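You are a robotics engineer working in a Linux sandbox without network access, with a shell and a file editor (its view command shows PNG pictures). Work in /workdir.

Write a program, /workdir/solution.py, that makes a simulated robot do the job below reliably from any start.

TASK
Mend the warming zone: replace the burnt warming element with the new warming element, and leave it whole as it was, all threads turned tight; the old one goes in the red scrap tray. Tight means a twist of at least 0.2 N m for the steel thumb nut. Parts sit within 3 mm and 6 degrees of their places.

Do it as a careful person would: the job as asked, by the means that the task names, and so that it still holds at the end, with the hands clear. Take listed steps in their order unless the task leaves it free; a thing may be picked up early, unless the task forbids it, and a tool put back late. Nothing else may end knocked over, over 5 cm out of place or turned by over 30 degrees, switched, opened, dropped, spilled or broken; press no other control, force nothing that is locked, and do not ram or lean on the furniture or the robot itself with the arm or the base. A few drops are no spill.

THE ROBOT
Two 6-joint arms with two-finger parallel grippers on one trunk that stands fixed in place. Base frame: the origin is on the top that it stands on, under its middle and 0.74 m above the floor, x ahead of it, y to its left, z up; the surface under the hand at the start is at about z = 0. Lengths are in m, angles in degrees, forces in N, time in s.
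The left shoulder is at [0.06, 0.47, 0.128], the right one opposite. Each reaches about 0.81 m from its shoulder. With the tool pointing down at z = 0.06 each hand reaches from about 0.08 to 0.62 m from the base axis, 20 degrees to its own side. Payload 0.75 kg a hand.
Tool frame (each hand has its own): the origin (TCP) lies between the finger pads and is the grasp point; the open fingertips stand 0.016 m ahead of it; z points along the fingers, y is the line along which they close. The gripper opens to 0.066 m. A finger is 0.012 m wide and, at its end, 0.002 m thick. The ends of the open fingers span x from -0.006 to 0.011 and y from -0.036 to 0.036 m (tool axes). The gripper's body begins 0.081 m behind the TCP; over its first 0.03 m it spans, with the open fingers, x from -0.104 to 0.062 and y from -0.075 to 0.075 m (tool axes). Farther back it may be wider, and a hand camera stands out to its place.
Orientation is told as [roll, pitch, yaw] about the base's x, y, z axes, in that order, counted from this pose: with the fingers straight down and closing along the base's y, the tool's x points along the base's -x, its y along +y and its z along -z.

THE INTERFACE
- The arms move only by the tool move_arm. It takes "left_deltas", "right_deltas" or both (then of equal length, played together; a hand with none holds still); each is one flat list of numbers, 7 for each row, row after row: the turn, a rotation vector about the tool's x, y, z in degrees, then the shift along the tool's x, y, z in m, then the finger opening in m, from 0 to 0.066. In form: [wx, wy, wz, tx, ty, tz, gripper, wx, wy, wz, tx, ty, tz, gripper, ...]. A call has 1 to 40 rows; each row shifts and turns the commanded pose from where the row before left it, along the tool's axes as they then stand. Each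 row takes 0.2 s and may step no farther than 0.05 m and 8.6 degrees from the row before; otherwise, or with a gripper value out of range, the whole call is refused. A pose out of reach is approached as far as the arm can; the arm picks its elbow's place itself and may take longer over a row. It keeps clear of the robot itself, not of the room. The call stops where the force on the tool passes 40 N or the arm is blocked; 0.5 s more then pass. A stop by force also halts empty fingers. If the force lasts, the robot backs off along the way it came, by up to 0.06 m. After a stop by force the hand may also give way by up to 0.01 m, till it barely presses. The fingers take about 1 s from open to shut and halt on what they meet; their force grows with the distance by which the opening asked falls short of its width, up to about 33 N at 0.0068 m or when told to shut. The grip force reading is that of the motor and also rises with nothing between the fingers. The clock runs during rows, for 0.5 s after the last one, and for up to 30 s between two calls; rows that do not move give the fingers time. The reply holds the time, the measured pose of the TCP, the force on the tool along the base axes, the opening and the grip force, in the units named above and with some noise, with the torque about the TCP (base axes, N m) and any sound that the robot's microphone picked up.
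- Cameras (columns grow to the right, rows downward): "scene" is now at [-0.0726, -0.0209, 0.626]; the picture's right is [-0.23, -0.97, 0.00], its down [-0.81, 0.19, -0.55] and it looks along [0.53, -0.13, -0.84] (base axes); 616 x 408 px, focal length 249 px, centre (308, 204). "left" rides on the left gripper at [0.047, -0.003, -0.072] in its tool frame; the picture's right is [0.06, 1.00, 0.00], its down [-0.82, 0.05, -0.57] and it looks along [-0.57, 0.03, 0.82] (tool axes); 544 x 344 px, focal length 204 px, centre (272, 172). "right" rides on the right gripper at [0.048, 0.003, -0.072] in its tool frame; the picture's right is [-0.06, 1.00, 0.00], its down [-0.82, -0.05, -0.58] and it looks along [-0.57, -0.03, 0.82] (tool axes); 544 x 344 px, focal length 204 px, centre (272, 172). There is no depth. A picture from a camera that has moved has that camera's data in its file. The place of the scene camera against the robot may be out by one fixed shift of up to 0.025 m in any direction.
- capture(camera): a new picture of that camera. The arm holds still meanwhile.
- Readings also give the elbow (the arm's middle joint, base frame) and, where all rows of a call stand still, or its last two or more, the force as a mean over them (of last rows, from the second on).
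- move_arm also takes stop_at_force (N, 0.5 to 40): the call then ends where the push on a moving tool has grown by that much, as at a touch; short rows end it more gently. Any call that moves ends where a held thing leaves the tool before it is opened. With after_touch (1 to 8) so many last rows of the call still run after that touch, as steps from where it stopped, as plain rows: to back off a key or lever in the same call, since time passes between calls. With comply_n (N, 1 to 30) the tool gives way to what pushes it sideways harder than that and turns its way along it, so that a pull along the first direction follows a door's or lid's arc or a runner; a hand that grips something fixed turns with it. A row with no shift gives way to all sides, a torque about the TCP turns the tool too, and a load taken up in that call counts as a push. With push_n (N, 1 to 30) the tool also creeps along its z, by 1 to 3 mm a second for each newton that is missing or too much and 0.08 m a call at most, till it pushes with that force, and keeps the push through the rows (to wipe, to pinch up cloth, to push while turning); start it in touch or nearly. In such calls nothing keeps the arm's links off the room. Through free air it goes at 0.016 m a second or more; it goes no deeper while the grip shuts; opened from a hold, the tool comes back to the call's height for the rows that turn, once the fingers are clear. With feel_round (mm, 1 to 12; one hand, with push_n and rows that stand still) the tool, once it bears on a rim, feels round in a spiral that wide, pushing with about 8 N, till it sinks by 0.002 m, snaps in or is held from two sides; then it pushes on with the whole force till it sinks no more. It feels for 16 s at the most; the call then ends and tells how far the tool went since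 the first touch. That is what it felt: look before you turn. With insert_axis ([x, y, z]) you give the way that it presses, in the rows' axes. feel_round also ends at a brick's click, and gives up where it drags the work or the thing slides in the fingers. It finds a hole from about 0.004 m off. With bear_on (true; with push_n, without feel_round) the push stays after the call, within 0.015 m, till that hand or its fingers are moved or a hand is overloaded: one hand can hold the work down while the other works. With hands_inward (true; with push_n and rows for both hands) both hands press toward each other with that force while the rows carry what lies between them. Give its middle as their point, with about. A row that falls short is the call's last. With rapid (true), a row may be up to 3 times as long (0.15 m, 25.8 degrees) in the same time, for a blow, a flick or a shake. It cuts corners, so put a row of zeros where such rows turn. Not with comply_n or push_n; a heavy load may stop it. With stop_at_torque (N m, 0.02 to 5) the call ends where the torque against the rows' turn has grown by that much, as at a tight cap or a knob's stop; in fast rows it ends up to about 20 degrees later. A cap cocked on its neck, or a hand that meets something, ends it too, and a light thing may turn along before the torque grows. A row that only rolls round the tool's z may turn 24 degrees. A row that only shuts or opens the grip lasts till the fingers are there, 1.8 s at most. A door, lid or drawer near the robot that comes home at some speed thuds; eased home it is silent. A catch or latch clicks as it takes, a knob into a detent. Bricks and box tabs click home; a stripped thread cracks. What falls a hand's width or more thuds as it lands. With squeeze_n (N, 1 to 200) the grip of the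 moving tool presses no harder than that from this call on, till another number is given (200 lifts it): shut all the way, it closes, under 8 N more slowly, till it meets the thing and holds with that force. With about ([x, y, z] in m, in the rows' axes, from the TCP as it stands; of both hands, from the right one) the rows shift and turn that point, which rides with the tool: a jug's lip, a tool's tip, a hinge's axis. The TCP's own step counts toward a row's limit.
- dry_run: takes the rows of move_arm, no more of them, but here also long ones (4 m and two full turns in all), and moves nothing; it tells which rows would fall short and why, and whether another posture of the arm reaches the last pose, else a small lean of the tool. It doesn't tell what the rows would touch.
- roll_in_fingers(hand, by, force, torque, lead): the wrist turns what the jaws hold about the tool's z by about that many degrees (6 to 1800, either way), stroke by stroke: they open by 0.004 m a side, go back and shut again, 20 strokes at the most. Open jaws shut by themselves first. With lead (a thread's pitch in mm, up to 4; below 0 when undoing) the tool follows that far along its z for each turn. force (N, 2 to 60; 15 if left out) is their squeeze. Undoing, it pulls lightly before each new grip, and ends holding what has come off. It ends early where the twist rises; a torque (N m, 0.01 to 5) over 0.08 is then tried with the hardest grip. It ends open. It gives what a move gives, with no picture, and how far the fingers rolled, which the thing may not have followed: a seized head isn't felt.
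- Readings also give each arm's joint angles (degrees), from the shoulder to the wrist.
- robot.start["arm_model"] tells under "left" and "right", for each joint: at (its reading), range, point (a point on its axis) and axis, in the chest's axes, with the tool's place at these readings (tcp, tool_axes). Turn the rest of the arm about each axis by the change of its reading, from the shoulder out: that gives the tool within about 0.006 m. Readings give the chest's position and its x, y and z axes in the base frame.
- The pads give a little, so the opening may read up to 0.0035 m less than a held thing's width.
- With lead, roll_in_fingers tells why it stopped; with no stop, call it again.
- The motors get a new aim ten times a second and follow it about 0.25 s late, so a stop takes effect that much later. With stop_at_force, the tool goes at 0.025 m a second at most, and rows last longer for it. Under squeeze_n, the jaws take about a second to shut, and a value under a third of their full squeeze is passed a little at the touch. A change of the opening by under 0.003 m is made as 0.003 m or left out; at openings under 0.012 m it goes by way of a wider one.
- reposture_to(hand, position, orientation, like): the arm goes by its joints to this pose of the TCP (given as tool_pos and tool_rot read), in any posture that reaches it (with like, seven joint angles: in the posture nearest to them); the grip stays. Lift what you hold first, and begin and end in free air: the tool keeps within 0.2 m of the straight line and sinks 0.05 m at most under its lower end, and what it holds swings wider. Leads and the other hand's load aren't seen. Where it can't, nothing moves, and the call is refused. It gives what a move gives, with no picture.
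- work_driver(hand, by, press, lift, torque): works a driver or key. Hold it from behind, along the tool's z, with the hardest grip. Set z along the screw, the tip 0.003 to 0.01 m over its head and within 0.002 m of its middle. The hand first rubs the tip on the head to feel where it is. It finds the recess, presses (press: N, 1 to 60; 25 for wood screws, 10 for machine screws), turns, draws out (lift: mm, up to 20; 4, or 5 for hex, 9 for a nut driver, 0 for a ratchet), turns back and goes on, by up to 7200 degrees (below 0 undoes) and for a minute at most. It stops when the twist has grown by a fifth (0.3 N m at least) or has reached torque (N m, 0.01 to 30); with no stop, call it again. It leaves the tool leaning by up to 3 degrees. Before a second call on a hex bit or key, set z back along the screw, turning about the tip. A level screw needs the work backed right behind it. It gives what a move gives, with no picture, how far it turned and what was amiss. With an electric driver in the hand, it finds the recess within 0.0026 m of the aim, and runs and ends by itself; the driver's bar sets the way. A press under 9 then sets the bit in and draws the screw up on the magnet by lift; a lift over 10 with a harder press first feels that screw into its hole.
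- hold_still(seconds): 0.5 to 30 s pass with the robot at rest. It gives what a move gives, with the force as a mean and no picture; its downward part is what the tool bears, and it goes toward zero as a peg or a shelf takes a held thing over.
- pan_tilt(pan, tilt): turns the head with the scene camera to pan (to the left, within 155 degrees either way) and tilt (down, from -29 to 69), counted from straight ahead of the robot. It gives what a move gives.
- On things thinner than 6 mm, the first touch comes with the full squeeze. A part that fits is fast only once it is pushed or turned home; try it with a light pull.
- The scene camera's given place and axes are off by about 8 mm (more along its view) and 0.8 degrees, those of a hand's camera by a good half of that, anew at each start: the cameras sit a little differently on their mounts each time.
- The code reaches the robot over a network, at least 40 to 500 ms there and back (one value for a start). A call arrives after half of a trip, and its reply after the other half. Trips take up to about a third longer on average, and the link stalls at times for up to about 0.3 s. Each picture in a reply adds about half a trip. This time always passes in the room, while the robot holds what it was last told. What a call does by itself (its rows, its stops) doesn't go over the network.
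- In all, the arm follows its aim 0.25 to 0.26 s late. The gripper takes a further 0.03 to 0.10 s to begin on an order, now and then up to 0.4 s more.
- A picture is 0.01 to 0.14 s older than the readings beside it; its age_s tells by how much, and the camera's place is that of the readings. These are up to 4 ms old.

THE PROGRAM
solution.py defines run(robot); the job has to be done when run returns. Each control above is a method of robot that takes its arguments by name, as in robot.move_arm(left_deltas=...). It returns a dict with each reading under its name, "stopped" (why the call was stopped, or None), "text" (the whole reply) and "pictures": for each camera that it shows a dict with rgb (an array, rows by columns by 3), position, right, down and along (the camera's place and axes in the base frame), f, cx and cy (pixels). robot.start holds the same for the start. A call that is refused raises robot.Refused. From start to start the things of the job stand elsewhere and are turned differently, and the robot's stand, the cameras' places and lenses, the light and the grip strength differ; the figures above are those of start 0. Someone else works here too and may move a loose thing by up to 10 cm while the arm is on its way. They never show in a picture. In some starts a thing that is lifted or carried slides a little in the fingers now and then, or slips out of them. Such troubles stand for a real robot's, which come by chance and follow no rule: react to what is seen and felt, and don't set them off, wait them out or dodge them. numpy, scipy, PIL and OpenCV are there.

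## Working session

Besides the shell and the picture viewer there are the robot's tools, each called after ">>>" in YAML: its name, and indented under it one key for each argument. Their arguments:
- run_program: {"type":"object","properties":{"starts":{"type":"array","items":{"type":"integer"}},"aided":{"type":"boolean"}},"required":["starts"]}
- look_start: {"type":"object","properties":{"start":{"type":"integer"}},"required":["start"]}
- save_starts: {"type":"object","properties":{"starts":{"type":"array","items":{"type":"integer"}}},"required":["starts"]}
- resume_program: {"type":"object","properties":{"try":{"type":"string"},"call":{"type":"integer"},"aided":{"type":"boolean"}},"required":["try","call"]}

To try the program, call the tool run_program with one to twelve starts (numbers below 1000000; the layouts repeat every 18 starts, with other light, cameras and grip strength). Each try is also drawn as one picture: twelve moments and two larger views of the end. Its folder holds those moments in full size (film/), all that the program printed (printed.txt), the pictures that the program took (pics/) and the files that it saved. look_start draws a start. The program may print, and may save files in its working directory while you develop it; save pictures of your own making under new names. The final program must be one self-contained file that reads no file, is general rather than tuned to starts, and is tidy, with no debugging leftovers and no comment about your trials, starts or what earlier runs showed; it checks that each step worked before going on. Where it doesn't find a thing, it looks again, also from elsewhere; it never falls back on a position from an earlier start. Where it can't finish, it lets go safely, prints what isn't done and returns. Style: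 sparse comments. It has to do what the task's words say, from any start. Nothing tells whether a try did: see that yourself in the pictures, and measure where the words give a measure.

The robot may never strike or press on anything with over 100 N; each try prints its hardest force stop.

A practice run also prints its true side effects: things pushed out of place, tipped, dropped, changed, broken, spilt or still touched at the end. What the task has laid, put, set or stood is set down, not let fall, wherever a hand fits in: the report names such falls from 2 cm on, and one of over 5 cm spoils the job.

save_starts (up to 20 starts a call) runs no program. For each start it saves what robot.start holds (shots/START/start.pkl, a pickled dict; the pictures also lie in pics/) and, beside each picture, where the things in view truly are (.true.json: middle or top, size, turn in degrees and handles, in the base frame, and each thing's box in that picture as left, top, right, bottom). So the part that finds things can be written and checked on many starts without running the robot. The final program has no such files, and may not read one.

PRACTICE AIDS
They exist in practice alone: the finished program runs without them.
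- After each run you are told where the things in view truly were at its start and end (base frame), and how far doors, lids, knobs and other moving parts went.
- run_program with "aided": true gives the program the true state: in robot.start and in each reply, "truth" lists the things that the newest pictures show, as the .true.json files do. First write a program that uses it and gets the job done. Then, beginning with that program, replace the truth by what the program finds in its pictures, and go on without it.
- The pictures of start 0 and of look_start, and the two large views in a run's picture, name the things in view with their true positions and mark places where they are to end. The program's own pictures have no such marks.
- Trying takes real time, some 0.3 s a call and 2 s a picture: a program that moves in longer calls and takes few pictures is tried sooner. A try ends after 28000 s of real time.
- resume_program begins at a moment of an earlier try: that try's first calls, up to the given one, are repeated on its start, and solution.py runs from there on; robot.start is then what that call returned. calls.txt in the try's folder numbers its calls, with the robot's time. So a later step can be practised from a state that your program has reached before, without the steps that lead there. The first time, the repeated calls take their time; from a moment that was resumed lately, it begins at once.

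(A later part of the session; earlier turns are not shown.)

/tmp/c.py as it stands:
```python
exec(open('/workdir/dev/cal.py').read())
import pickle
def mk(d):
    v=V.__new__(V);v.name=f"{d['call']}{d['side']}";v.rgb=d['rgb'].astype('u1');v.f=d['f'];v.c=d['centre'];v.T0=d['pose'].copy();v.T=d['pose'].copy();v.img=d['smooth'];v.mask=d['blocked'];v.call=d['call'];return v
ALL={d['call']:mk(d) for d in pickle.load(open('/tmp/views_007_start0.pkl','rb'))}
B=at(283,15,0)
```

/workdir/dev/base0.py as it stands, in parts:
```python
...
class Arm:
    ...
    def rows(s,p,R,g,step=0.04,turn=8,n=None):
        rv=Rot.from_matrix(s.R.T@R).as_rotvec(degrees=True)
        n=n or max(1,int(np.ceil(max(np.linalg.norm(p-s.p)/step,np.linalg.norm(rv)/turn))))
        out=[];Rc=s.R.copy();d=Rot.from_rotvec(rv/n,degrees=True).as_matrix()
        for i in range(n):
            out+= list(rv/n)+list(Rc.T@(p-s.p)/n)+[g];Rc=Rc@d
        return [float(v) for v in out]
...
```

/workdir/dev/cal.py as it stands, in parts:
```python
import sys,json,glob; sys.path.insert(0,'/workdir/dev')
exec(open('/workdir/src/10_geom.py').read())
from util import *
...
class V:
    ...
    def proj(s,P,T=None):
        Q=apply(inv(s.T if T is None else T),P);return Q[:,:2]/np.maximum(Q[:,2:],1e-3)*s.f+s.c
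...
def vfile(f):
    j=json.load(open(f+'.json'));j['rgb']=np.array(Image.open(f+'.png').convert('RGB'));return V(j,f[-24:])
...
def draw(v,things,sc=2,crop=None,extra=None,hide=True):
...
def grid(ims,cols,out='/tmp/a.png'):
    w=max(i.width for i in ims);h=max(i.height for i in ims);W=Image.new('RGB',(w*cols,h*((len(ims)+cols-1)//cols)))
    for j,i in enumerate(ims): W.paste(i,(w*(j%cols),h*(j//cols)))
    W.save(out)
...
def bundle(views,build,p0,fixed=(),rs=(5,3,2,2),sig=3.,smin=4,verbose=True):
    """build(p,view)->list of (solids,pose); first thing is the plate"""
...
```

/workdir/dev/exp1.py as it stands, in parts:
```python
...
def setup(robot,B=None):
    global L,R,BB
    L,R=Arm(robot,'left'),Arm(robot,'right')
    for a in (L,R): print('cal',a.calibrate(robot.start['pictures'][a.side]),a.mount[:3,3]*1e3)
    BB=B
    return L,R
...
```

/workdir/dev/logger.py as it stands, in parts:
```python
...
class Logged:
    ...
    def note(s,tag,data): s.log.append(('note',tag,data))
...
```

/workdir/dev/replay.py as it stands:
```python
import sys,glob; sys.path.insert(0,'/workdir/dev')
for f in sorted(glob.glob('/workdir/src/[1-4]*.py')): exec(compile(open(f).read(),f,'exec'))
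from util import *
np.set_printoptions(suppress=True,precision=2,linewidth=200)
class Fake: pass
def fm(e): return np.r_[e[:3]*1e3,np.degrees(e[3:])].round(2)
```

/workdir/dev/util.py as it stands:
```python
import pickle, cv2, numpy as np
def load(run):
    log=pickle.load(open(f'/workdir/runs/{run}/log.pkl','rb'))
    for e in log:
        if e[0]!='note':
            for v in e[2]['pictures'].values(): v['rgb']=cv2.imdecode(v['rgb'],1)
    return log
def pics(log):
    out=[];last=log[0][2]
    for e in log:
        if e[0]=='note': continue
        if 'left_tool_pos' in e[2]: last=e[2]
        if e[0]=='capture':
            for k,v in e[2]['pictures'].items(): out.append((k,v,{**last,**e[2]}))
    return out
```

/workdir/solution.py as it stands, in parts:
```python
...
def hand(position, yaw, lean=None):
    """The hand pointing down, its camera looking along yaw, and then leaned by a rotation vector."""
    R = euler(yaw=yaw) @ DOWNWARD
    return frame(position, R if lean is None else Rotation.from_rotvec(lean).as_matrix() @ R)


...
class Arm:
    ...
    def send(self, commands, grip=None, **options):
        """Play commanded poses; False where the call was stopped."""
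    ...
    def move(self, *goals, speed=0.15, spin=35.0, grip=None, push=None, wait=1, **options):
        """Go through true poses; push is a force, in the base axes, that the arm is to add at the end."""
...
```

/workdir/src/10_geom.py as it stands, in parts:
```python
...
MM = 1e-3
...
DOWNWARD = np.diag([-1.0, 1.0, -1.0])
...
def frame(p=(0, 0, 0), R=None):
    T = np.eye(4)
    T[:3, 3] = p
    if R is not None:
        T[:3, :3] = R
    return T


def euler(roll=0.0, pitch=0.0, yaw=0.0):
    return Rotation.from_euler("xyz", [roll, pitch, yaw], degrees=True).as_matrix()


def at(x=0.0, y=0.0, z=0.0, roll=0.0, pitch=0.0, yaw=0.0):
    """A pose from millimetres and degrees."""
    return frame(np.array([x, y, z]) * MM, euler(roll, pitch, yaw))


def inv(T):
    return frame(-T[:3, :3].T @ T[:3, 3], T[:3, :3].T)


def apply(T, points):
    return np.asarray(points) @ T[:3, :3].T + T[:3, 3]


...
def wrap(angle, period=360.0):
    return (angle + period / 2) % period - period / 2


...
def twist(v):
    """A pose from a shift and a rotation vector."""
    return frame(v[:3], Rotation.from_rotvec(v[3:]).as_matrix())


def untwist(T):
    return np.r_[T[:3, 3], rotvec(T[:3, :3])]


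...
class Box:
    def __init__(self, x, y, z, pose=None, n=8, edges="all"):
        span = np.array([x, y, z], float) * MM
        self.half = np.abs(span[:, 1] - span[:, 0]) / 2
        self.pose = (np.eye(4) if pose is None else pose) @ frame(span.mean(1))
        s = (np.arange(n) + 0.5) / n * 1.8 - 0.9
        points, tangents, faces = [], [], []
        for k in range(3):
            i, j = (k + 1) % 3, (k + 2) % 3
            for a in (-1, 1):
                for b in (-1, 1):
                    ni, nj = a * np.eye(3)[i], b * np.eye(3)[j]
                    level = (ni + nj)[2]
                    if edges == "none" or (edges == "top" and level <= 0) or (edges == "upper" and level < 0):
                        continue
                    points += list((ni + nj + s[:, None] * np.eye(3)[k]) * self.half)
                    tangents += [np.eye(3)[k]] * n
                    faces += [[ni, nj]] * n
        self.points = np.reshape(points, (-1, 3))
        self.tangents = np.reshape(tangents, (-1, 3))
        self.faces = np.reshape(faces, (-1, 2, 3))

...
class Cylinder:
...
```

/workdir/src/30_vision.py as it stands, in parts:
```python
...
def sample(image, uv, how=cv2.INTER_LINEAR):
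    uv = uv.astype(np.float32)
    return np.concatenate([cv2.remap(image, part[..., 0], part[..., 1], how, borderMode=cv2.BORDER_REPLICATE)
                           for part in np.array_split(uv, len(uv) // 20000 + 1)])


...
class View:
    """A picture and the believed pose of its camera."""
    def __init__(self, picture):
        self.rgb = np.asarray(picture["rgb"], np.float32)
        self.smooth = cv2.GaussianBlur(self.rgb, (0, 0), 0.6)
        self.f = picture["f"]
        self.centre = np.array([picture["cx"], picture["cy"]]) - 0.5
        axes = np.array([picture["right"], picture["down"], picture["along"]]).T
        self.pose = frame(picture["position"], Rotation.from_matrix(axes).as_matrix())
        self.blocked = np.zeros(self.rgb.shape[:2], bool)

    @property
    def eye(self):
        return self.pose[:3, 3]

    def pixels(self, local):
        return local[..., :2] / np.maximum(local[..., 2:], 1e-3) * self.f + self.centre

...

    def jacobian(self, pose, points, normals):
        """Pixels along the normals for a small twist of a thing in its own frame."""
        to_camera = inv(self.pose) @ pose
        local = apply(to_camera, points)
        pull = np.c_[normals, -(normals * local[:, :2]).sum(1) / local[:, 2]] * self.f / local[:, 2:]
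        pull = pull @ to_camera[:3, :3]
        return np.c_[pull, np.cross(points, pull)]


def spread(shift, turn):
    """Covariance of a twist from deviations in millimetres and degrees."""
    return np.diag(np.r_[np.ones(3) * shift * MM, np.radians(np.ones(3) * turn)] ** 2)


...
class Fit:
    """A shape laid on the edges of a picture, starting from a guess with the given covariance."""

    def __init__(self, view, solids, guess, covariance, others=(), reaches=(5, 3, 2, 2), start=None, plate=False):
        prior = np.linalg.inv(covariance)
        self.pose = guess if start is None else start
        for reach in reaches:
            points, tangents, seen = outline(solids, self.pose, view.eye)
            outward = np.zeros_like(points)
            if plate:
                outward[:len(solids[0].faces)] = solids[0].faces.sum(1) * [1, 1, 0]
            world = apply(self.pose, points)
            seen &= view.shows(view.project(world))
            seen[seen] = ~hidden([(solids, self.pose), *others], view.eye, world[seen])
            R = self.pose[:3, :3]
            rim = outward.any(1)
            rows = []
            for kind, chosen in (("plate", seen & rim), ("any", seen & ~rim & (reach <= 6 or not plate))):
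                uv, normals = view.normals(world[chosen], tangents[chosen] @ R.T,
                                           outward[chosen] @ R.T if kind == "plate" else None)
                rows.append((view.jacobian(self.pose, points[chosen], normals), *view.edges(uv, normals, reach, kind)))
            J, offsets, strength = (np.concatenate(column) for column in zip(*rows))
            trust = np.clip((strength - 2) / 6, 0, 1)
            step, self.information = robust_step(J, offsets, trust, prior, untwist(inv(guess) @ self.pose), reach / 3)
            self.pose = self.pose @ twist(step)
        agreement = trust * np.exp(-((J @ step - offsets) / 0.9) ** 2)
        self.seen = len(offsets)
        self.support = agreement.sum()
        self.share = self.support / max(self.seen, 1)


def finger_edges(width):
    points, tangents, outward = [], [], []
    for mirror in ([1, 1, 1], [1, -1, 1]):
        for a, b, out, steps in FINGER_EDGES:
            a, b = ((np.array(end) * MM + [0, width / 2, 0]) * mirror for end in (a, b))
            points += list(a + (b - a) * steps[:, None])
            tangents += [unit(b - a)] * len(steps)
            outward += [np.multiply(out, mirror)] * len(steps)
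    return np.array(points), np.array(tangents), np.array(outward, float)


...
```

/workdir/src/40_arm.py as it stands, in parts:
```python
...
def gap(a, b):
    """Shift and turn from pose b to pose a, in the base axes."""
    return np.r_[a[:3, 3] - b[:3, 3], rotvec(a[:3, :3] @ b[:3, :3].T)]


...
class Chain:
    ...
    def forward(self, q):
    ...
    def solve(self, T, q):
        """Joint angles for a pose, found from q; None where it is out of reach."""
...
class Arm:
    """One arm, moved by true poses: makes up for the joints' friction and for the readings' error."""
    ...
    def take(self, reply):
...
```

```bash
cd /workdir && cat > /tmp/s.py <<'EOF'
exec(open('/workdir/dev/replay.py').read())
import pickle
D=[]
for run in ('005_start0','005_start1','005_start2'):
  log=pickle.load(open(f'/workdir/runs/{run}/log.pkl','rb'))
  for side in ('left','right'):
    r=Fake();r.start={**log[0][2],'pictures':{k:{**v,'rgb':cv2.imdecode(v['rgb'],1)} for k,v in log[0][2]['pictures'].items()}}
    a=Arm(r,side);cmd=a.reading;rows=[]
    for e in log[1:]:
        if e[0]!='move_arm' or f'{side}_deltas' not in e[1]: continue
        d=np.reshape(e[1][f'{side}_deltas'],(-1,7));q0=a.q.copy();c0=a.chain.solve(cmd,a.q);cb=cmd
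        for x in d: cmd=cmd@twist(np.r_[x[3:6],np.radians(x[:3])])
        a.take(e[2]);c1=a.chain.solve(cmd,a.q);J=a.chain.forward(a.q)[1]
        rows.append((np.degrees(q0),np.degrees(a.q),np.degrees(c0),np.degrees(c1),J,len(d),fm(gap(cmd,cb)),cmd))
    D.append(list(map(np.array,zip(*rows))))
for q0,q1,c0,c1,J,n,dc,cmd in D:
    dq=q1-q0;off=c1-q1;ok=(abs(dq[:,:5])>.12).all(1)&(n>=3);ok[:3]=0;ok[-1]=0
    res=np.zeros_like(off)
    for j in range(6):
        for s in (1,-1):
            m=(s*dq[:,j]>.1)&(n>=3);res[s*dq[:,j]>0,j]=off[s*dq[:,j]>0,j]-np.median(off[m,j])
    cart=np.array([fm(a@np.radians(b)) for a,b in zip(J,res)])
    print('n',ok.sum(),'joint sd',res[ok].std(0),'cart sd',cart[ok].std(0))
    Rr=Rotation.from_matrix(cmd[:,:3,:3]@DOWNWARD)
    X=np.c_[cmd[:,:3,3]*1e3,Rr.as_euler('xyz',degrees=True),Rotation.from_matrix(cmd[:,:3,:3]).as_quat(canonical=False)[:,2:]*114.6]
    for j in (3,4):
        m=(abs(dq[:,j])>.15)&(n>=3);m[:3]=0;m[-1]=0;y=res[m,j]-res[m,j].mean()
        P=1/np.linspace(.2,4,3000)
        out=[]
        for k in range(X.shape[1]):
            c=abs(np.exp(2j*np.pi*X[m,k][None]/P[:,None])@y)/np.linalg.norm(y)/np.sqrt(len(y)/2);out.append((round(P[c.argmax()],2),round(c.max(),2)))
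        prev=np.roll(res,2,0)
        print('  j',j,m.sum(),' '.join(f'{a}:{b}' for a,b in out),'| corr dc',np.array([np.corrcoef(y,np.clip((dc/np.maximum(n-2,1)[:,None])[m,k],-15,15))[0,1] for k in range(6)]),'auto %.2f'%np.corrcoef(y,prev[m,j])[0,1])
EOF
python3 /tmp/s.py
```

```text
n 36 joint sd [0.14 0.18 0.23 0.14 0.21 0.19] cart sd [0.83 0.75 1.04 0.13 0.13 0.15]
  j 3 62 1.16:0.47 0.41:0.47 0.7:0.46 0.32:0.27 1.89:0.35 0.33:0.37 0.39:0.39 0.31:0.4 | corr dc [-0.09  0.13  0.   -0.06  0.21 -0.12] auto 0.24
  j 4 60 0.28:0.45 1.52:0.47 0.56:0.38 0.43:0.35 0.35:0.46 0.7:0.45 0.43:0.35 0.35:0.36 | corr dc [-0.02  0.04 -0.08  0.27  0.15  0.1 ] auto 0.12
n 34 joint sd [0.12 0.18 0.31 0.12 0.25 0.18] cart sd [0.73 1.02 1.36 0.14 0.14 0.12]
  j 3 57 0.61:0.52 1.11:0.48 0.29:0.45 2.72:0.37 0.27:0.38 2.01:0.32 0.34:0.39 0.3:0.33 | corr dc [-0.23  0.15  0.17  0.27  0.08  0.03] auto -0.11
  j 4 68 0.75:0.48 0.51:0.54 0.32:0.53 1.75:0.31 0.69:0.26 2.56:0.31 1.47:0.34 0.25:0.27 | corr dc [ 0.08  0.11 -0.13 -0.11  0.18  0.07] auto 0.11
n 42 joint sd [0.09 0.11 0.14 0.15 0.16 0.18] cart sd [0.45 0.44 0.55 0.15 0.14 0.14]
  j 3 63 0.26:0.38 1.75:0.45 0.38:0.4 0.28:0.28 0.47:0.36 0.75:0.38 0.46:0.32 0.34:0.36 | corr dc [-0.16 -0.04  0.05 -0.08  0.1   0.22] auto -0.03
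  j 4 62 0.28:0.39 0.36:0.45 0.76:0.4 0.3:0.27 0.31:0.29 0.53:0.28 0.97:0.4 1.52:0.41 | corr dc [-0.08  0.01  0.1   0.05  0.01 -0.04] auto -0.03
n 41 joint sd [0.07 0.14 0.16 0.13 0.17 0.2 ] cart sd [0.37 0.4  0.73 0.15 0.13 0.16]
  j 3 68 0.3:0.5 0.35:0.42 0.36:0.37 0.36:0.31 0.4:0.3 0.44:0.49 0.39:0.26 0.76:0.35 | corr dc [-0.    0.18 -0.24 -0.07  0.24  0.08] auto -0.11
  j 4 64 1.06:0.5 0.3:0.54 0.77:0.41 0.96:0.26 5.0:0.36 0.28:0.43 0.4:0.43 4.09:0.39 | corr dc [ 0.15  0.09 -0.22 -0.34  0.21  0.17] auto 0.03
n 41 joint sd [0.09 0.16 0.21 0.14 0.18 0.17] cart sd [0.67 0.69 0.89 0.16 0.13 0.14]
  j 3 64 0.39:0.36 0.85:0.45 0.48:0.36 0.79:0.21 0.26:0.34 0.44:0.41 0.37:0.3 0.25:0.28 | corr dc [-0.26  0.1   0.03 -0.14  0.02 -0.07] auto 0.16
  j 4 65 0.93:0.38 0.34:0.51 0.49:0.46 0.54:0.3 0.33:0.47 2.52:0.4 0.7:0.25 0.92:0.41 | corr dc [ 0.13 -0.1  -0.16  0.15  0.05  0.11] auto 0.07
n 35 joint sd [0.22 1.16 0.84 0.13 0.33 0.19] cart sd [0.56 3.45 4.7  0.55 0.27 0.15]
  j 3 55 0.73:0.49 0.57:0.47 1.45:0.49 0.49:0.3 2.83:0.55 0.38:0.33 4.18:0.47 2.48:0.49 | corr dc [-0.19  0.    0.13  0.21 -0.18 -0.11] auto 0.48
  j 4 66 0.36:0.44 0.56:0.44 1.62:0.47 0.28:0.29 1.58:0.41 2.12:0.43 0.25:0.36 0.64:0.41 | corr dc [ 0.18  0.15 -0.14 -0.07  0.04  0.27] auto 0.30
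```

```bash
cd /workdir && cp /tmp/main.py /tmp/main007.py && cat > /tmp/main.py <<'EOF'
def main(robot):
    L,R=setup(robot)
    R.move(hand([0.25,-0.35,0.24],30))
    for size in (.02,.05,.1,.2,.4,.8):
        L.move(hand([.30,.10,.20],-60));q=L.chain.solve(L.command,L.q);d=np.radians([1,1,-1,1,1,1])
        q=q+2.5*d;L.send([L.chain.forward(q)[0]]*2)
        for k in range(16):
            q=q+size*d;c=L.command;L.send([L.chain.forward(q)[0]]*2);robot.note('s',(size,np.degrees(q-L.q),fm(gap(L.command,L.reading)),fm(gap(L.command,c))))
EOF
cat src/[1-4]*.py dev/logger.py dev/exp1.py /tmp/main.py > solution.py
```

```text
(no output)
```

>>> run_program:
  starts: [0]
  aided: true

```text
start 0: the program ran to its end; ended at 156 s after 109 calls; force stops 0; side effects: none; picture: runs/008_start0/film.png
truly, at the start (base frame, m): new warming element middle [0.198, 0.26, 0.015], turned -35.0 degrees; hold-down clamp middle [0.283, 0.096, 0.049], turned -90.0 degrees; hold-down clamp middle [0.283, -0.066, 0.049], turned 90.0 degrees; heat limiter middle [0.299, 0.015, 0.041], turned -90.0 degrees; steel thumb nut middle [0.283, 0.11, 0.062], turned -90.0 degrees; steel thumb nut middle [0.283, -0.08, 0.062], turned -90.0 degrees; burnt warming element middle [0.275, 0.015, 0.029], turned -90.0 degrees; red scrap tray top [0.304, -0.334, 0.004], turned -107.0 degrees; warming zone leaflet middle [0.524, 0.049, 0.133], turned -89.0 degrees; red scrap tray middle [0.304, -0.334, 0.015], turned -107.0 degrees
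truly, at the end (base frame, m): new warming element middle [0.198, 0.26, 0.015], turned -35.0 degrees; hold-down clamp middle [0.283, 0.096, 0.049], turned -90.0 degrees; hold-down clamp middle [0.283, -0.066, 0.049], turned 90.0 degrees; heat limiter middle [0.299, 0.015, 0.041], turned -90.0 degrees; steel thumb nut middle [0.283, 0.11, 0.062], turned -90.0 degrees; steel thumb nut middle [0.283, -0.08, 0.062], turned -90.0 degrees; burnt warming element middle [0.275, 0.015, 0.029], turned -90.0 degrees; red scrap tray top [0.304, -0.334, 0.004], turned -107.0 degrees; red scrap tray middle [0.304, -0.334, 0.015], turned -107.0 degrees; white burner switch middle [0.237, -0.561, 0.026], turned -97.0 degrees; white burner switch middle [0.332, -0.56, 0.026], turned -84.0 degrees; brown burner switch middle [0.237, -0.645, 0.026], turned -86.0 degrees; warming zone leaflet middle [0.524, 0.049, 0.133], turned -89.0 degrees; brown burner switch middle [0.332, -0.645, 0.026], turned -93.0 degrees; red pilot light middle [0.413, -0.613, 0.018], turned 90.0 degrees; lamp holder middle [0.413, -0.635, 0.01], turned -90.0 degrees
cal 0.8689697099768597 [ 43.44  -0.75 -69.01]
cal 0.9432742906653363 [ 54.95   3.15 -74.89]
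```

```bash
cd /workdir && python3 - <<'EOF'
exec(open('/workdir/dev/replay.py').read())
import pickle
n=[e[2] for e in pickle.load(open('runs/008_start0/log.pkl','rb')) if e[0]=='note']
for s in (.02,.05,.1,.2,.4,.8):
    o=np.array([e[2] for e in n if e[0]==s]);print(s,'step',[e[3] for e in n if e[0]==s][3],'sd diff',np.diff(o,axis=0).std(0));print('    z',o[:,2].round(1))
EOF
```

```text
0.02 step [-0.18 -0.13 -0.05  0.01  0.03 -0.  ] sd diff [0.31 0.17 0.36 0.07 0.09 0.02]
    z [-4.  -4.7 -4.7 -4.6 -3.4 -3.7 -3.5 -3.5 -3.4 -3.5 -3.7 -3.8 -3.8 -3.8 -3.7 -3.6]
0.05 step [-0.46 -0.33 -0.12  0.02  0.07 -0.  ] sd diff [0.35 0.31 0.36 0.08 0.09 0.04]
    z [-2.2 -2.5 -2.6 -3.2 -3.5 -3.8 -3.7 -3.7 -3.8 -3.9 -3.9 -2.8 -3.1 -3.3 -3.4 -3.6]
0.1 step [-0.92 -0.65 -0.23  0.04  0.14 -0.01] sd diff [0.58 0.3  0.29 0.12 0.17 0.04]
    z [-2.5 -3.1 -3.1 -3.1 -3.1 -3.4 -4.  -4.1 -4.  -3.8 -4.2 -3.8 -3.7 -4.  -3.8 -3.5]
0.2 step [-1.84 -1.28 -0.46  0.09  0.27 -0.02] sd diff [0.63 0.52 0.46 0.13 0.17 0.04]
    z [-2.5 -2.2 -2.6 -2.6 -2.9 -2.9 -2.7 -2.8 -2.7 -1.6 -2.5 -2.6 -2.6 -2.9 -2.9 -2.2]
0.4 step [-3.73 -2.5  -0.91  0.19  0.54 -0.04] sd diff [0.54 0.6  0.47 0.08 0.23 0.13]
    z [-3.3 -2.8 -2.4 -2.7 -2.6 -3.1 -2.6 -2.1 -2.5 -2.4 -2.8 -2.3 -2.  -2.2 -3.1 -2.3]
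0.8 step [-7.64 -4.71 -1.77  0.42  1.06 -0.09] sd diff [0.92 0.77 0.86 0.2  0.23 0.19]
    z [-1.6 -2.2 -2.6 -1.7 -2.2 -3.6 -1.6 -1.9 -1.  -1.2 -2.3 -2.1 -2.7 -3.5 -3.  -2.7]
```

```bash
cd /workdir
cat > src/20_parts.py <<'EOF'


# ---------------------------------------------------------------- shapes, in millimetres

def ring(radius, z, n=16):
    a = np.radians(np.linspace(-150, 150, n))
    return np.c_[radius * np.cos(a), radius * np.sin(a), np.full(n, z)]


def border(x, y, z, grow, n):
    """Points along the four sides of a rectangle, moved outward by grow."""
    s = (np.arange(n) + 0.5) / n
    return np.array([p for k in s for end, sign in ((0, -1), (1, 1))
                     for p in ((x[end] + sign * grow, y[0] + k * (y[1] - y[0]), z),
                               (x[0] + k * (x[1] - x[0]), y[end] + sign * grow, z))])


class Shape:
    """Solids for fitting edges, and pairs of points between which a tint falls off, for searching."""

    def __init__(self, solids, marks=(), cell=8.0, yaws=np.arange(0, 360, 20)):
        self.solids, self.cell, self.yaws = solids, cell * MM, yaws
        self.marks = [(tint, np.array([inside, outside], np.float32).reshape(-1, 3) * MM)
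                      for tint, inside, outside in marks]


STUD_Y, PITCH = 95.0, 1.0
ELEMENT_SEAT, LIMITER_SEAT = at(z=14), at(x=84, z=34)
CLAMP_Z, CHEEK, NUT_Z = 44.0, 4.0, 54.0
PIN = 9.0
LIMITER_REST = at(z=PIN, pitch=-8)

PLATE = ((-92, 98), (-120, 120))
BOARD = Shape(
    [Box(*PLATE, (12, 14), n=70, edges="top"), Box((73.2, 95.1), (-19.9, 19.9), (14, 33.5), n=6)]
    + [Cylinder(2.0, (32.5, 33.51), at(84.1, y), n=8, edges="top") for y in (-9, 9)]
    + [Box((-14.3, 14.3), (-11.9, 11.9), (14, 44), at(y=y), n=5, edges="lower") for y in (-STUD_Y, STUD_Y)]
    + [Box((66, 68.5), (-10, 10), (14, 21.4), at(yaw=a), n=1) for a in (45, 135, 225, 315)],
    [("grey", border(*PLATE, 14, -d, 6), border(*PLATE, 12, d, 6)) for d in (5, 14)],
    cell=10, yaws=np.arange(-85, 90, 5))

TERMINAL = Box((-80.4, -60), (-17.5, 17.5), (2, 15), n=12, edges="upper")
ELEMENT = [Cylinder(65, (0, 20), n=90, bore=55.7, edges="none"),
           Cylinder(63.9, (20, 30), n=90, bore=55.7, edges="top"), TERMINAL]
TERMINAL_MARKS = ("light", [(x, y, 14) for x in (-71, -77) for y in (-14, -14, 0, 0, 14, 14)],
                  [p for x in (-71, -77) for p in ((x, -27, 8), (-92, -14, 8), (x, -40, 8), (x, 40, 8), (-92, 14, 8),
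                                                   (x, 27, 8))])
NEW_ELEMENT = Shape(ELEMENT, [("light", ring(60, 30), ring(*out)) for out in ((70, 30), (95, 15))] + [TERMINAL_MARKS])
BURNT_ELEMENT = Shape(ELEMENT, [("dark", ring(60, 30), ring(72, 30)), ("dark", ring(45, 28), ring(92, 15)),
                                TERMINAL_MARKS])

HEAD = ((-10.8, 10.8), (-18.8, 18.8))
ROD = [(x, y, 13.8) for x in np.linspace(-30, -140, 9) for y in (-7, 7)]
LIMITER = Shape([Box(*HEAD, (1.5, 21.5), n=10),
                 Cylinder(2.2, (-147, -10.8), at(z=13.8, pitch=90), edges="sides", sides=40)],
                [("light", border(*HEAD, 21.5, -4, 3), border(*HEAD, 15, 12, 3)),
                 ("light", np.multiply(ROD, (1, 0, 1)), ROD)], cell=5, yaws=np.arange(0, 360, 6))

WALL = ((-95, 95), (-95, 95))
TRAY = Shape([Box(*WALL, (29, 30), n=30, edges="top")],
             [("red", border(*WALL, 30, -d, 6), border(*WALL, 30, d, 6)) for d in (5, 20)],
             cell=12, yaws=np.arange(-45, 45, 6))

NUT = Shape([Cylinder(12.5, (0, 15.2), bore=3.05)])
CLAMP = Shape([Box((-11.8, 39.2), (-11, 11), (0, 9.9), n=10)])

FINGER_EDGES = [((6.8, -0.1, 16), (-2.8, -0.1, 16), (0, -1, 0), np.linspace(0.15, 0.85, 6)),
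                ((-2.8, -0.1, 16), (-19.3, 4.5, -30), (0, -1, 0), np.linspace(0.05, 1, 20)),
                ((6.8, 2.2, 16), (13.2, 15.5, -15), (1, 0, 0), np.linspace(0.05, 1, 20))]
FINGER_HULLS = [[(6.8, 0, 16), (-2.8, 0, 16), (6.8, 2.4, 16), (-26.5, 6.6, -50), (18.4, 26.2, -40), (23.5, 4.6, -30),
                 (-10, 40, -50)],
                [(23, 4.6, -30), (23, 60, -30), (26, 6, -45), (26, 60, -45), (-26.5, 6.6, -50), (-26.5, 60, -50)]]
EOF
python3 - <<'EOF'
import re
s=open('/workdir/src/10_geom.py').read()
s=s.replace('''                    level = (ni + nj)[2]
                    if edges == "none" or (edges == "top" and level <= 0) or (edges == "upper" and level < 0):
                        continue
''','''                    if (ni + nj)[2] not in levels:
                        continue
''').replace('''        points, tangents, faces = [], [], []
''','''        levels = {"all": (-1, 0, 1), "upper": (0, 1), "lower": (-1, 0), "top": (1,), "none": ()}[edges]
        points, tangents, faces = [], [], []
''')
open('/workdir/src/10_geom.py','w').write(s)
s=open('/workdir/src/30_vision.py').read()
s=s.replace('''        self.blocked = np.zeros(self.rgb.shape[:2], bool)
''','''        self.blocked = np.zeros(self.rgb.shape[:2], bool)
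        red, green, blue = cv2.split(np.log(self.smooth + 15))
        self.tints = {"grey": (blue - red) / 0.35, "red": (red - green) / 0.5, "light": blue / 0.45,
                      "dark": -red / 0.5}
''')
s=s.replace('''    def jacobian(self, pose, points, normals):''','''    def rate(self, shape, poses):
        """How well the picture's tints bear out a shape at each of many poses, up to 1."""
        scores = []
        to_camera = inv(self.pose)[:3].astype(np.float32)
        open_sight = np.pad(~self.blocked[1:-1, 1:-1], 1).astype(np.float32)
        for part in np.array_split(np.asarray(poses, np.float32), len(poses) // 10000 + 1):
            T = to_camera @ part
            total = seen = count = 0
            for tint, points in shape.marks:
                local = (T[:, :, :3].reshape(-1, 3) @ points.T).reshape(len(T), 3, -1) + T[:, :, 3:]
                uv = self.pixels(local.transpose(0, 2, 1))
                inside, outside = np.split(sample(self.tints[tint], uv), 2, 1)
                shown = np.minimum(*np.split(sample(open_sight, uv), 2, 1))
                total += (np.tanh(inside - outside) * shown).sum(1)
                seen += shown.sum(1)
                count += shown.shape[1]
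            scores.append(total / (0.6 * seen + 0.4 * count))
        return np.concatenate(scores)

    def jacobian(self, pose, points, normals):''')
s=s.replace("    uv = uv.astype(np.float32)\n","    uv = np.ascontiguousarray(uv, np.float32)\n")
s=s.replace('''def finger_edges(width):''','''def lying(shape, rest, x, y):
    """A grid of poses over a stretch of the table, in every direction."""
    cells = np.stack(np.meshgrid(np.arange(*x, shape.cell), np.arange(*y, shape.cell)), -1).reshape(-1, 1, 2)
    poses = np.tile(np.array([at(yaw=a) @ rest for a in shape.yaws], np.float32), (len(cells), 1, 1, 1))
    poses[..., :2, 3] += cells
    return poses.reshape(-1, 4, 4)


def scattered(pose, covariance, n, seed=0):
    v = np.random.default_rng(seed).standard_normal((n, 6)) @ np.linalg.cholesky(covariance).T
    v[0] = 0
    steps = np.tile(np.eye(4), (n, 1, 1))
    steps[:, :3, :3], steps[:, :3, 3] = Rotation.from_rotvec(v[:, 3:]).as_matrix(), v[:, :3]
    return pose @ steps


def apart(a, b, lever=0.06):
    return np.linalg.norm(untwist(inv(a) @ b) * np.repeat([1, lever], 3))


def search(view, shape, poses, covariance, others=(), keep=5):
    """The best fit of a shape, starting from those of the poses that look most like it."""
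    starts = []
    for pose in poses[np.argsort(-view.rate(shape, poses))[:400]].astype(float):
        pose = twist(untwist(pose))
        if len(starts) < keep and all(apart(pose, other) > 1.8 * shape.cell for other in starts):
            starts.append(pose)
    fits = []
    for guess in starts:
        pose = guess
        for k, scale in enumerate((0.7, 0.5, 0.3, 0.2)):
            near = scattered(pose, covariance * scale ** 2, 400, k)
            pose = near[view.rate(shape, near).argmax()]
        reach = np.clip(0.007 * view.f / np.linalg.norm(pose[:3, 3] - view.eye), 3, 12)
        for reaches in ((reach, 0.6 * reach + 1, 3, 2, 2), (4, 3, 2, 2)):
            fits.append(Fit(view, shape, guess, covariance, others, reaches, start=pose))
    return max(fits, key=lambda fit: fit.merit)


def finger_edges(width):''')
s=s.replace('''    def __init__(self, view, solids, guess, covariance, others=(), reaches=(5, 3, 2, 2), start=None, plate=False):
        prior''','''    def __init__(self, view, shape, guess, covariance, others=(), reaches=(5, 3, 2, 2), start=None):
        solids, plate = shape.solids, shape is BOARD
        prior''').replace('''        self.share = self.support / max(self.seen, 1)
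''','''        self.share = self.support / max(self.seen, 20)
        self.likeness = float(view.rate(shape, [self.pose])[0]) if shape.marks else 0.0
        self.merit = self.share + self.likeness
''')
open('/workdir/src/30_vision.py','w').write(s)
EOF
cat > dev/tfind.py <<'EOF'
exec(open('/workdir/dev/replay.py').read())
import pickle,json,time
for i in range(18):
    s=pickle.load(open(f'/workdir/shots/{i}/start.pkl','rb'))
    d=json.load(open(f'/workdir/shots/{i}/pics/000_scene.true.json'));d=d if isinstance(d,list) else d['things']
    def g(n,off):
        t=[t for t in d if n in t['name'] and 'centre' in t]
        return t and frame(t[0]['centre'],euler(yaw=t[0]['yaw']+90))@off
    B=g('burnt',at(8,0,-29));v=View(s['pictures']['scene']);t0=time.time()
    f=search(v,BOARD,lying(BOARD,np.eye(4),(.15,.55),(-.3,.3)),spread([10,10,15],[.8,.8,3]),keep=3)
    out=f'{i} B {f.share:.2f} {f.likeness:.2f} {fm(gap(f.pose,B))[[0,1,2,5]].round(0)}'
    v.pose=B@inv(f.pose)@v.pose
    for n,sh,off in (('new warm',NEW_ELEMENT,at(8,0,-15)),('tray',TRAY,at(z=-15))):
        f=search(v,sh,lying(sh,np.eye(4),(.05,.55),(-.55,.55)),spread([6,6,1.5],[.5,.5,6]));T=g(n,off)
        e=fm(gap(f.pose,T))[[0,1,2,5]] if len(T) else np.zeros(4)
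        if n=='tray': e[3]=wrap(e[3],90)
        out+=f' | {n[:4]} {f.share:.2f} {f.likeness:.2f} {e.round(0)}'
    print(out,'%.1fs'%(time.time()-t0))
EOF
python3 dev/tfind.py
```

```text
0 B 0.80 0.86 [-16.  -5. -16.  -0.] | new  0.85 0.95 [-0.  1.  1.  0.] | tray 0.71 0.83 [-10.   7.   2.   1.] 1.1s
1 B 0.79 0.85 [ 2. -4. -1.  0.] | new  0.84 0.84 [-0. -1.  1. -1.] | tray 0.95 0.74 [ 0.  1. -3.  0.] 1.1s
2 B 0.79 0.80 [-12.  -1.  -2.   0.] | new  0.84 0.92 [-1.  1.  0. -1.] | tray 0.78 0.83 [-7.  3.  2.  2.] 1.1s
3 B 0.76 0.84 [-7. 21. -8. -0.] | new  0.81 0.88 [ 0.  0.  1. -2.] | tray 0.85 0.82 [-10.   7.   4.   0.] 1.1s
4 B 0.79 0.87 [ 7. -9. -1. -1.] | new  0.86 0.83 [-0. -0.  0. -0.] | tray 0.92 0.72 [ 2. -1. -3.  0.] 1.1s
5 B 0.80 0.84 [-4. -5.  6.  0.] | new  0.83 0.88 [-1. -0. -1. -0.] | tray 0.85 0.82 [-5.  3.  2.  0.] 1.1s
6 B 0.78 0.85 [6. 5. 6. 0.] | new  0.79 0.88 [-1.  0.  0. -0.] | tray 0.84 0.72 [-6.  1.  1.  1.] 1.1s
7 B 0.80 0.84 [-21. -24.  -3.  -0.] | new  0.79 0.88 [ 0. -1. -1.  0.] | tray 0.92 0.70 [ 3. -1. -3. -0.] 1.1s
8 B 0.81 0.87 [ -9. -13.  -2.   0.] | new  0.81 0.79 [-1.  0.  1. 13.] | tray 0.92 0.77 [-2.  4.  2. -0.] 1.1s
9 B 0.77 0.86 [ 0. -2. -8. -1.] | new  0.84 0.81 [-0.  1.  1.  1.] | tray 0.87 0.83 [-6.  6.  5.  0.] 1.1s
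10 B 0.80 0.85 [  8.   0. -24.   0.] | new  0.81 0.93 [ 0.  1.  0. -0.] | tray 0.84 0.79 [-6.  0.  1.  0.] 1.0s
11 B 0.78 0.86 [-25.   3.   4.  -1.] | new  0.80 0.77 [  0.   1.   2. -55.] | tray 0.84 0.85 [-8.  7.  2. -0.] 1.0s
12 B 0.79 0.87 [-9. -5. -1. -0.] | new  0.84 0.88 [1. 0. 0. 1.] | tray 0.91 0.75 [-3.  2.  2. -0.] 1.1s
13 B 0.81 0.86 [-3. -3.  8. -0.] | new  0.82 0.93 [-0. -1.  1. -1.] | tray 0.98 0.70 [-2.  0. -1. -0.] 1.0s
14 B 0.75 0.86 [11. -9. -2. -0.] | new  0.87 0.89 [ 0. -1. -0. -0.] | tray 0.92 0.74 [ 1.  0. -3.  1.] 1.1s
15 B 0.80 0.85 [11. -9. 10.  0.] | new  0.82 0.87 [-0.  0. -0.  0.] | tray 0.66 0.77 [-8.  2. -2.  0.] 1.0s
16 B 0.75 0.84 [-17.  12.   4.   0.] | new  0.79 0.84 [-0. -1.  0. -1.] | tray 0.80 0.82 [-6.  1.  2.  2.] 1.0s
17 B 0.75 0.86 [ 6.  5. -6.  0.] | new  0.84 0.89 [-1. -0.  0. -0.] | tray 0.98 0.74 [ 2. -1. -1.  0.] 1.1s
```

```bash
cd /workdir && cat > /tmp/c2.py <<'EOF'
exec(open('/tmp/c.py').read())
PL=[Box((-92,98),(-120,120),(12,14),n=45,edges='top')]
SO=[Box((73.2,95.1),(-19.9,19.9),(14,33.5))]
EL=[Cylinder(65,(0,20),n=90,bore=55.7,edges='none'),Cylinder(63.9,(20,30),n=90,bore=55.7,edges='top'),Box((-80.4,-60),(-17.5,17.5),(2,15),edges='upper')]
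ims=[]
# limiter seated
p0=dict(x0=73.2,x1=94.8,y=18.8,z0=34.5,z1=55.5,rz=47.8,rr=2.2,rx=-63)
def build(p,v): return [(PL+SO,B),(EL,B@at(z=14)),([Box((p['x0'],p['x1']),(-p['y'],p['y']),(p['z0'],p['z1']),n=14),Cylinder(p['rr'],(p['rx'],73),at(z=p['rz'],pitch=90),edges='sides',sides=40)],B)]
vs=[ALL[k] for k in (3,5,111,130,132,134,208,211,216,221)]
p=bundle(vs,build,p0,fixed=('rx',),rs=(3,2,2))
for k in (221,208,132):
    v=ALL[k];c=v.proj(apply(B,np.array([(84,0,42)])*MM))[0].astype(int);ims.append(draw(v,build(p,v),4,(c[0]-68,c[1]-50,c[0]+68,c[1]+50)))
for k,crop in ((300,None),(287,None),(111,None)): ims.append(draw(ALL[k],[([Box((-95,95),(-95,95),(29,30),n=30,edges='top')],at(304,-334,0,yaw=-17))],1))
for i in (0,4,8):
    v=vfile(f'/workdir/shots/{i}/pics/000_right');ims.append(draw(v,[],1))
grid(ims,3)
EOF
python3 /tmp/c2.py
```

```text
3 3434 0.216
2 3412 0.201
2 3411 0.201
x0=73.20, x1=94.48, y=18.56, z0=34.16, z1=55.06, rz=47.85, rr=2.17
```

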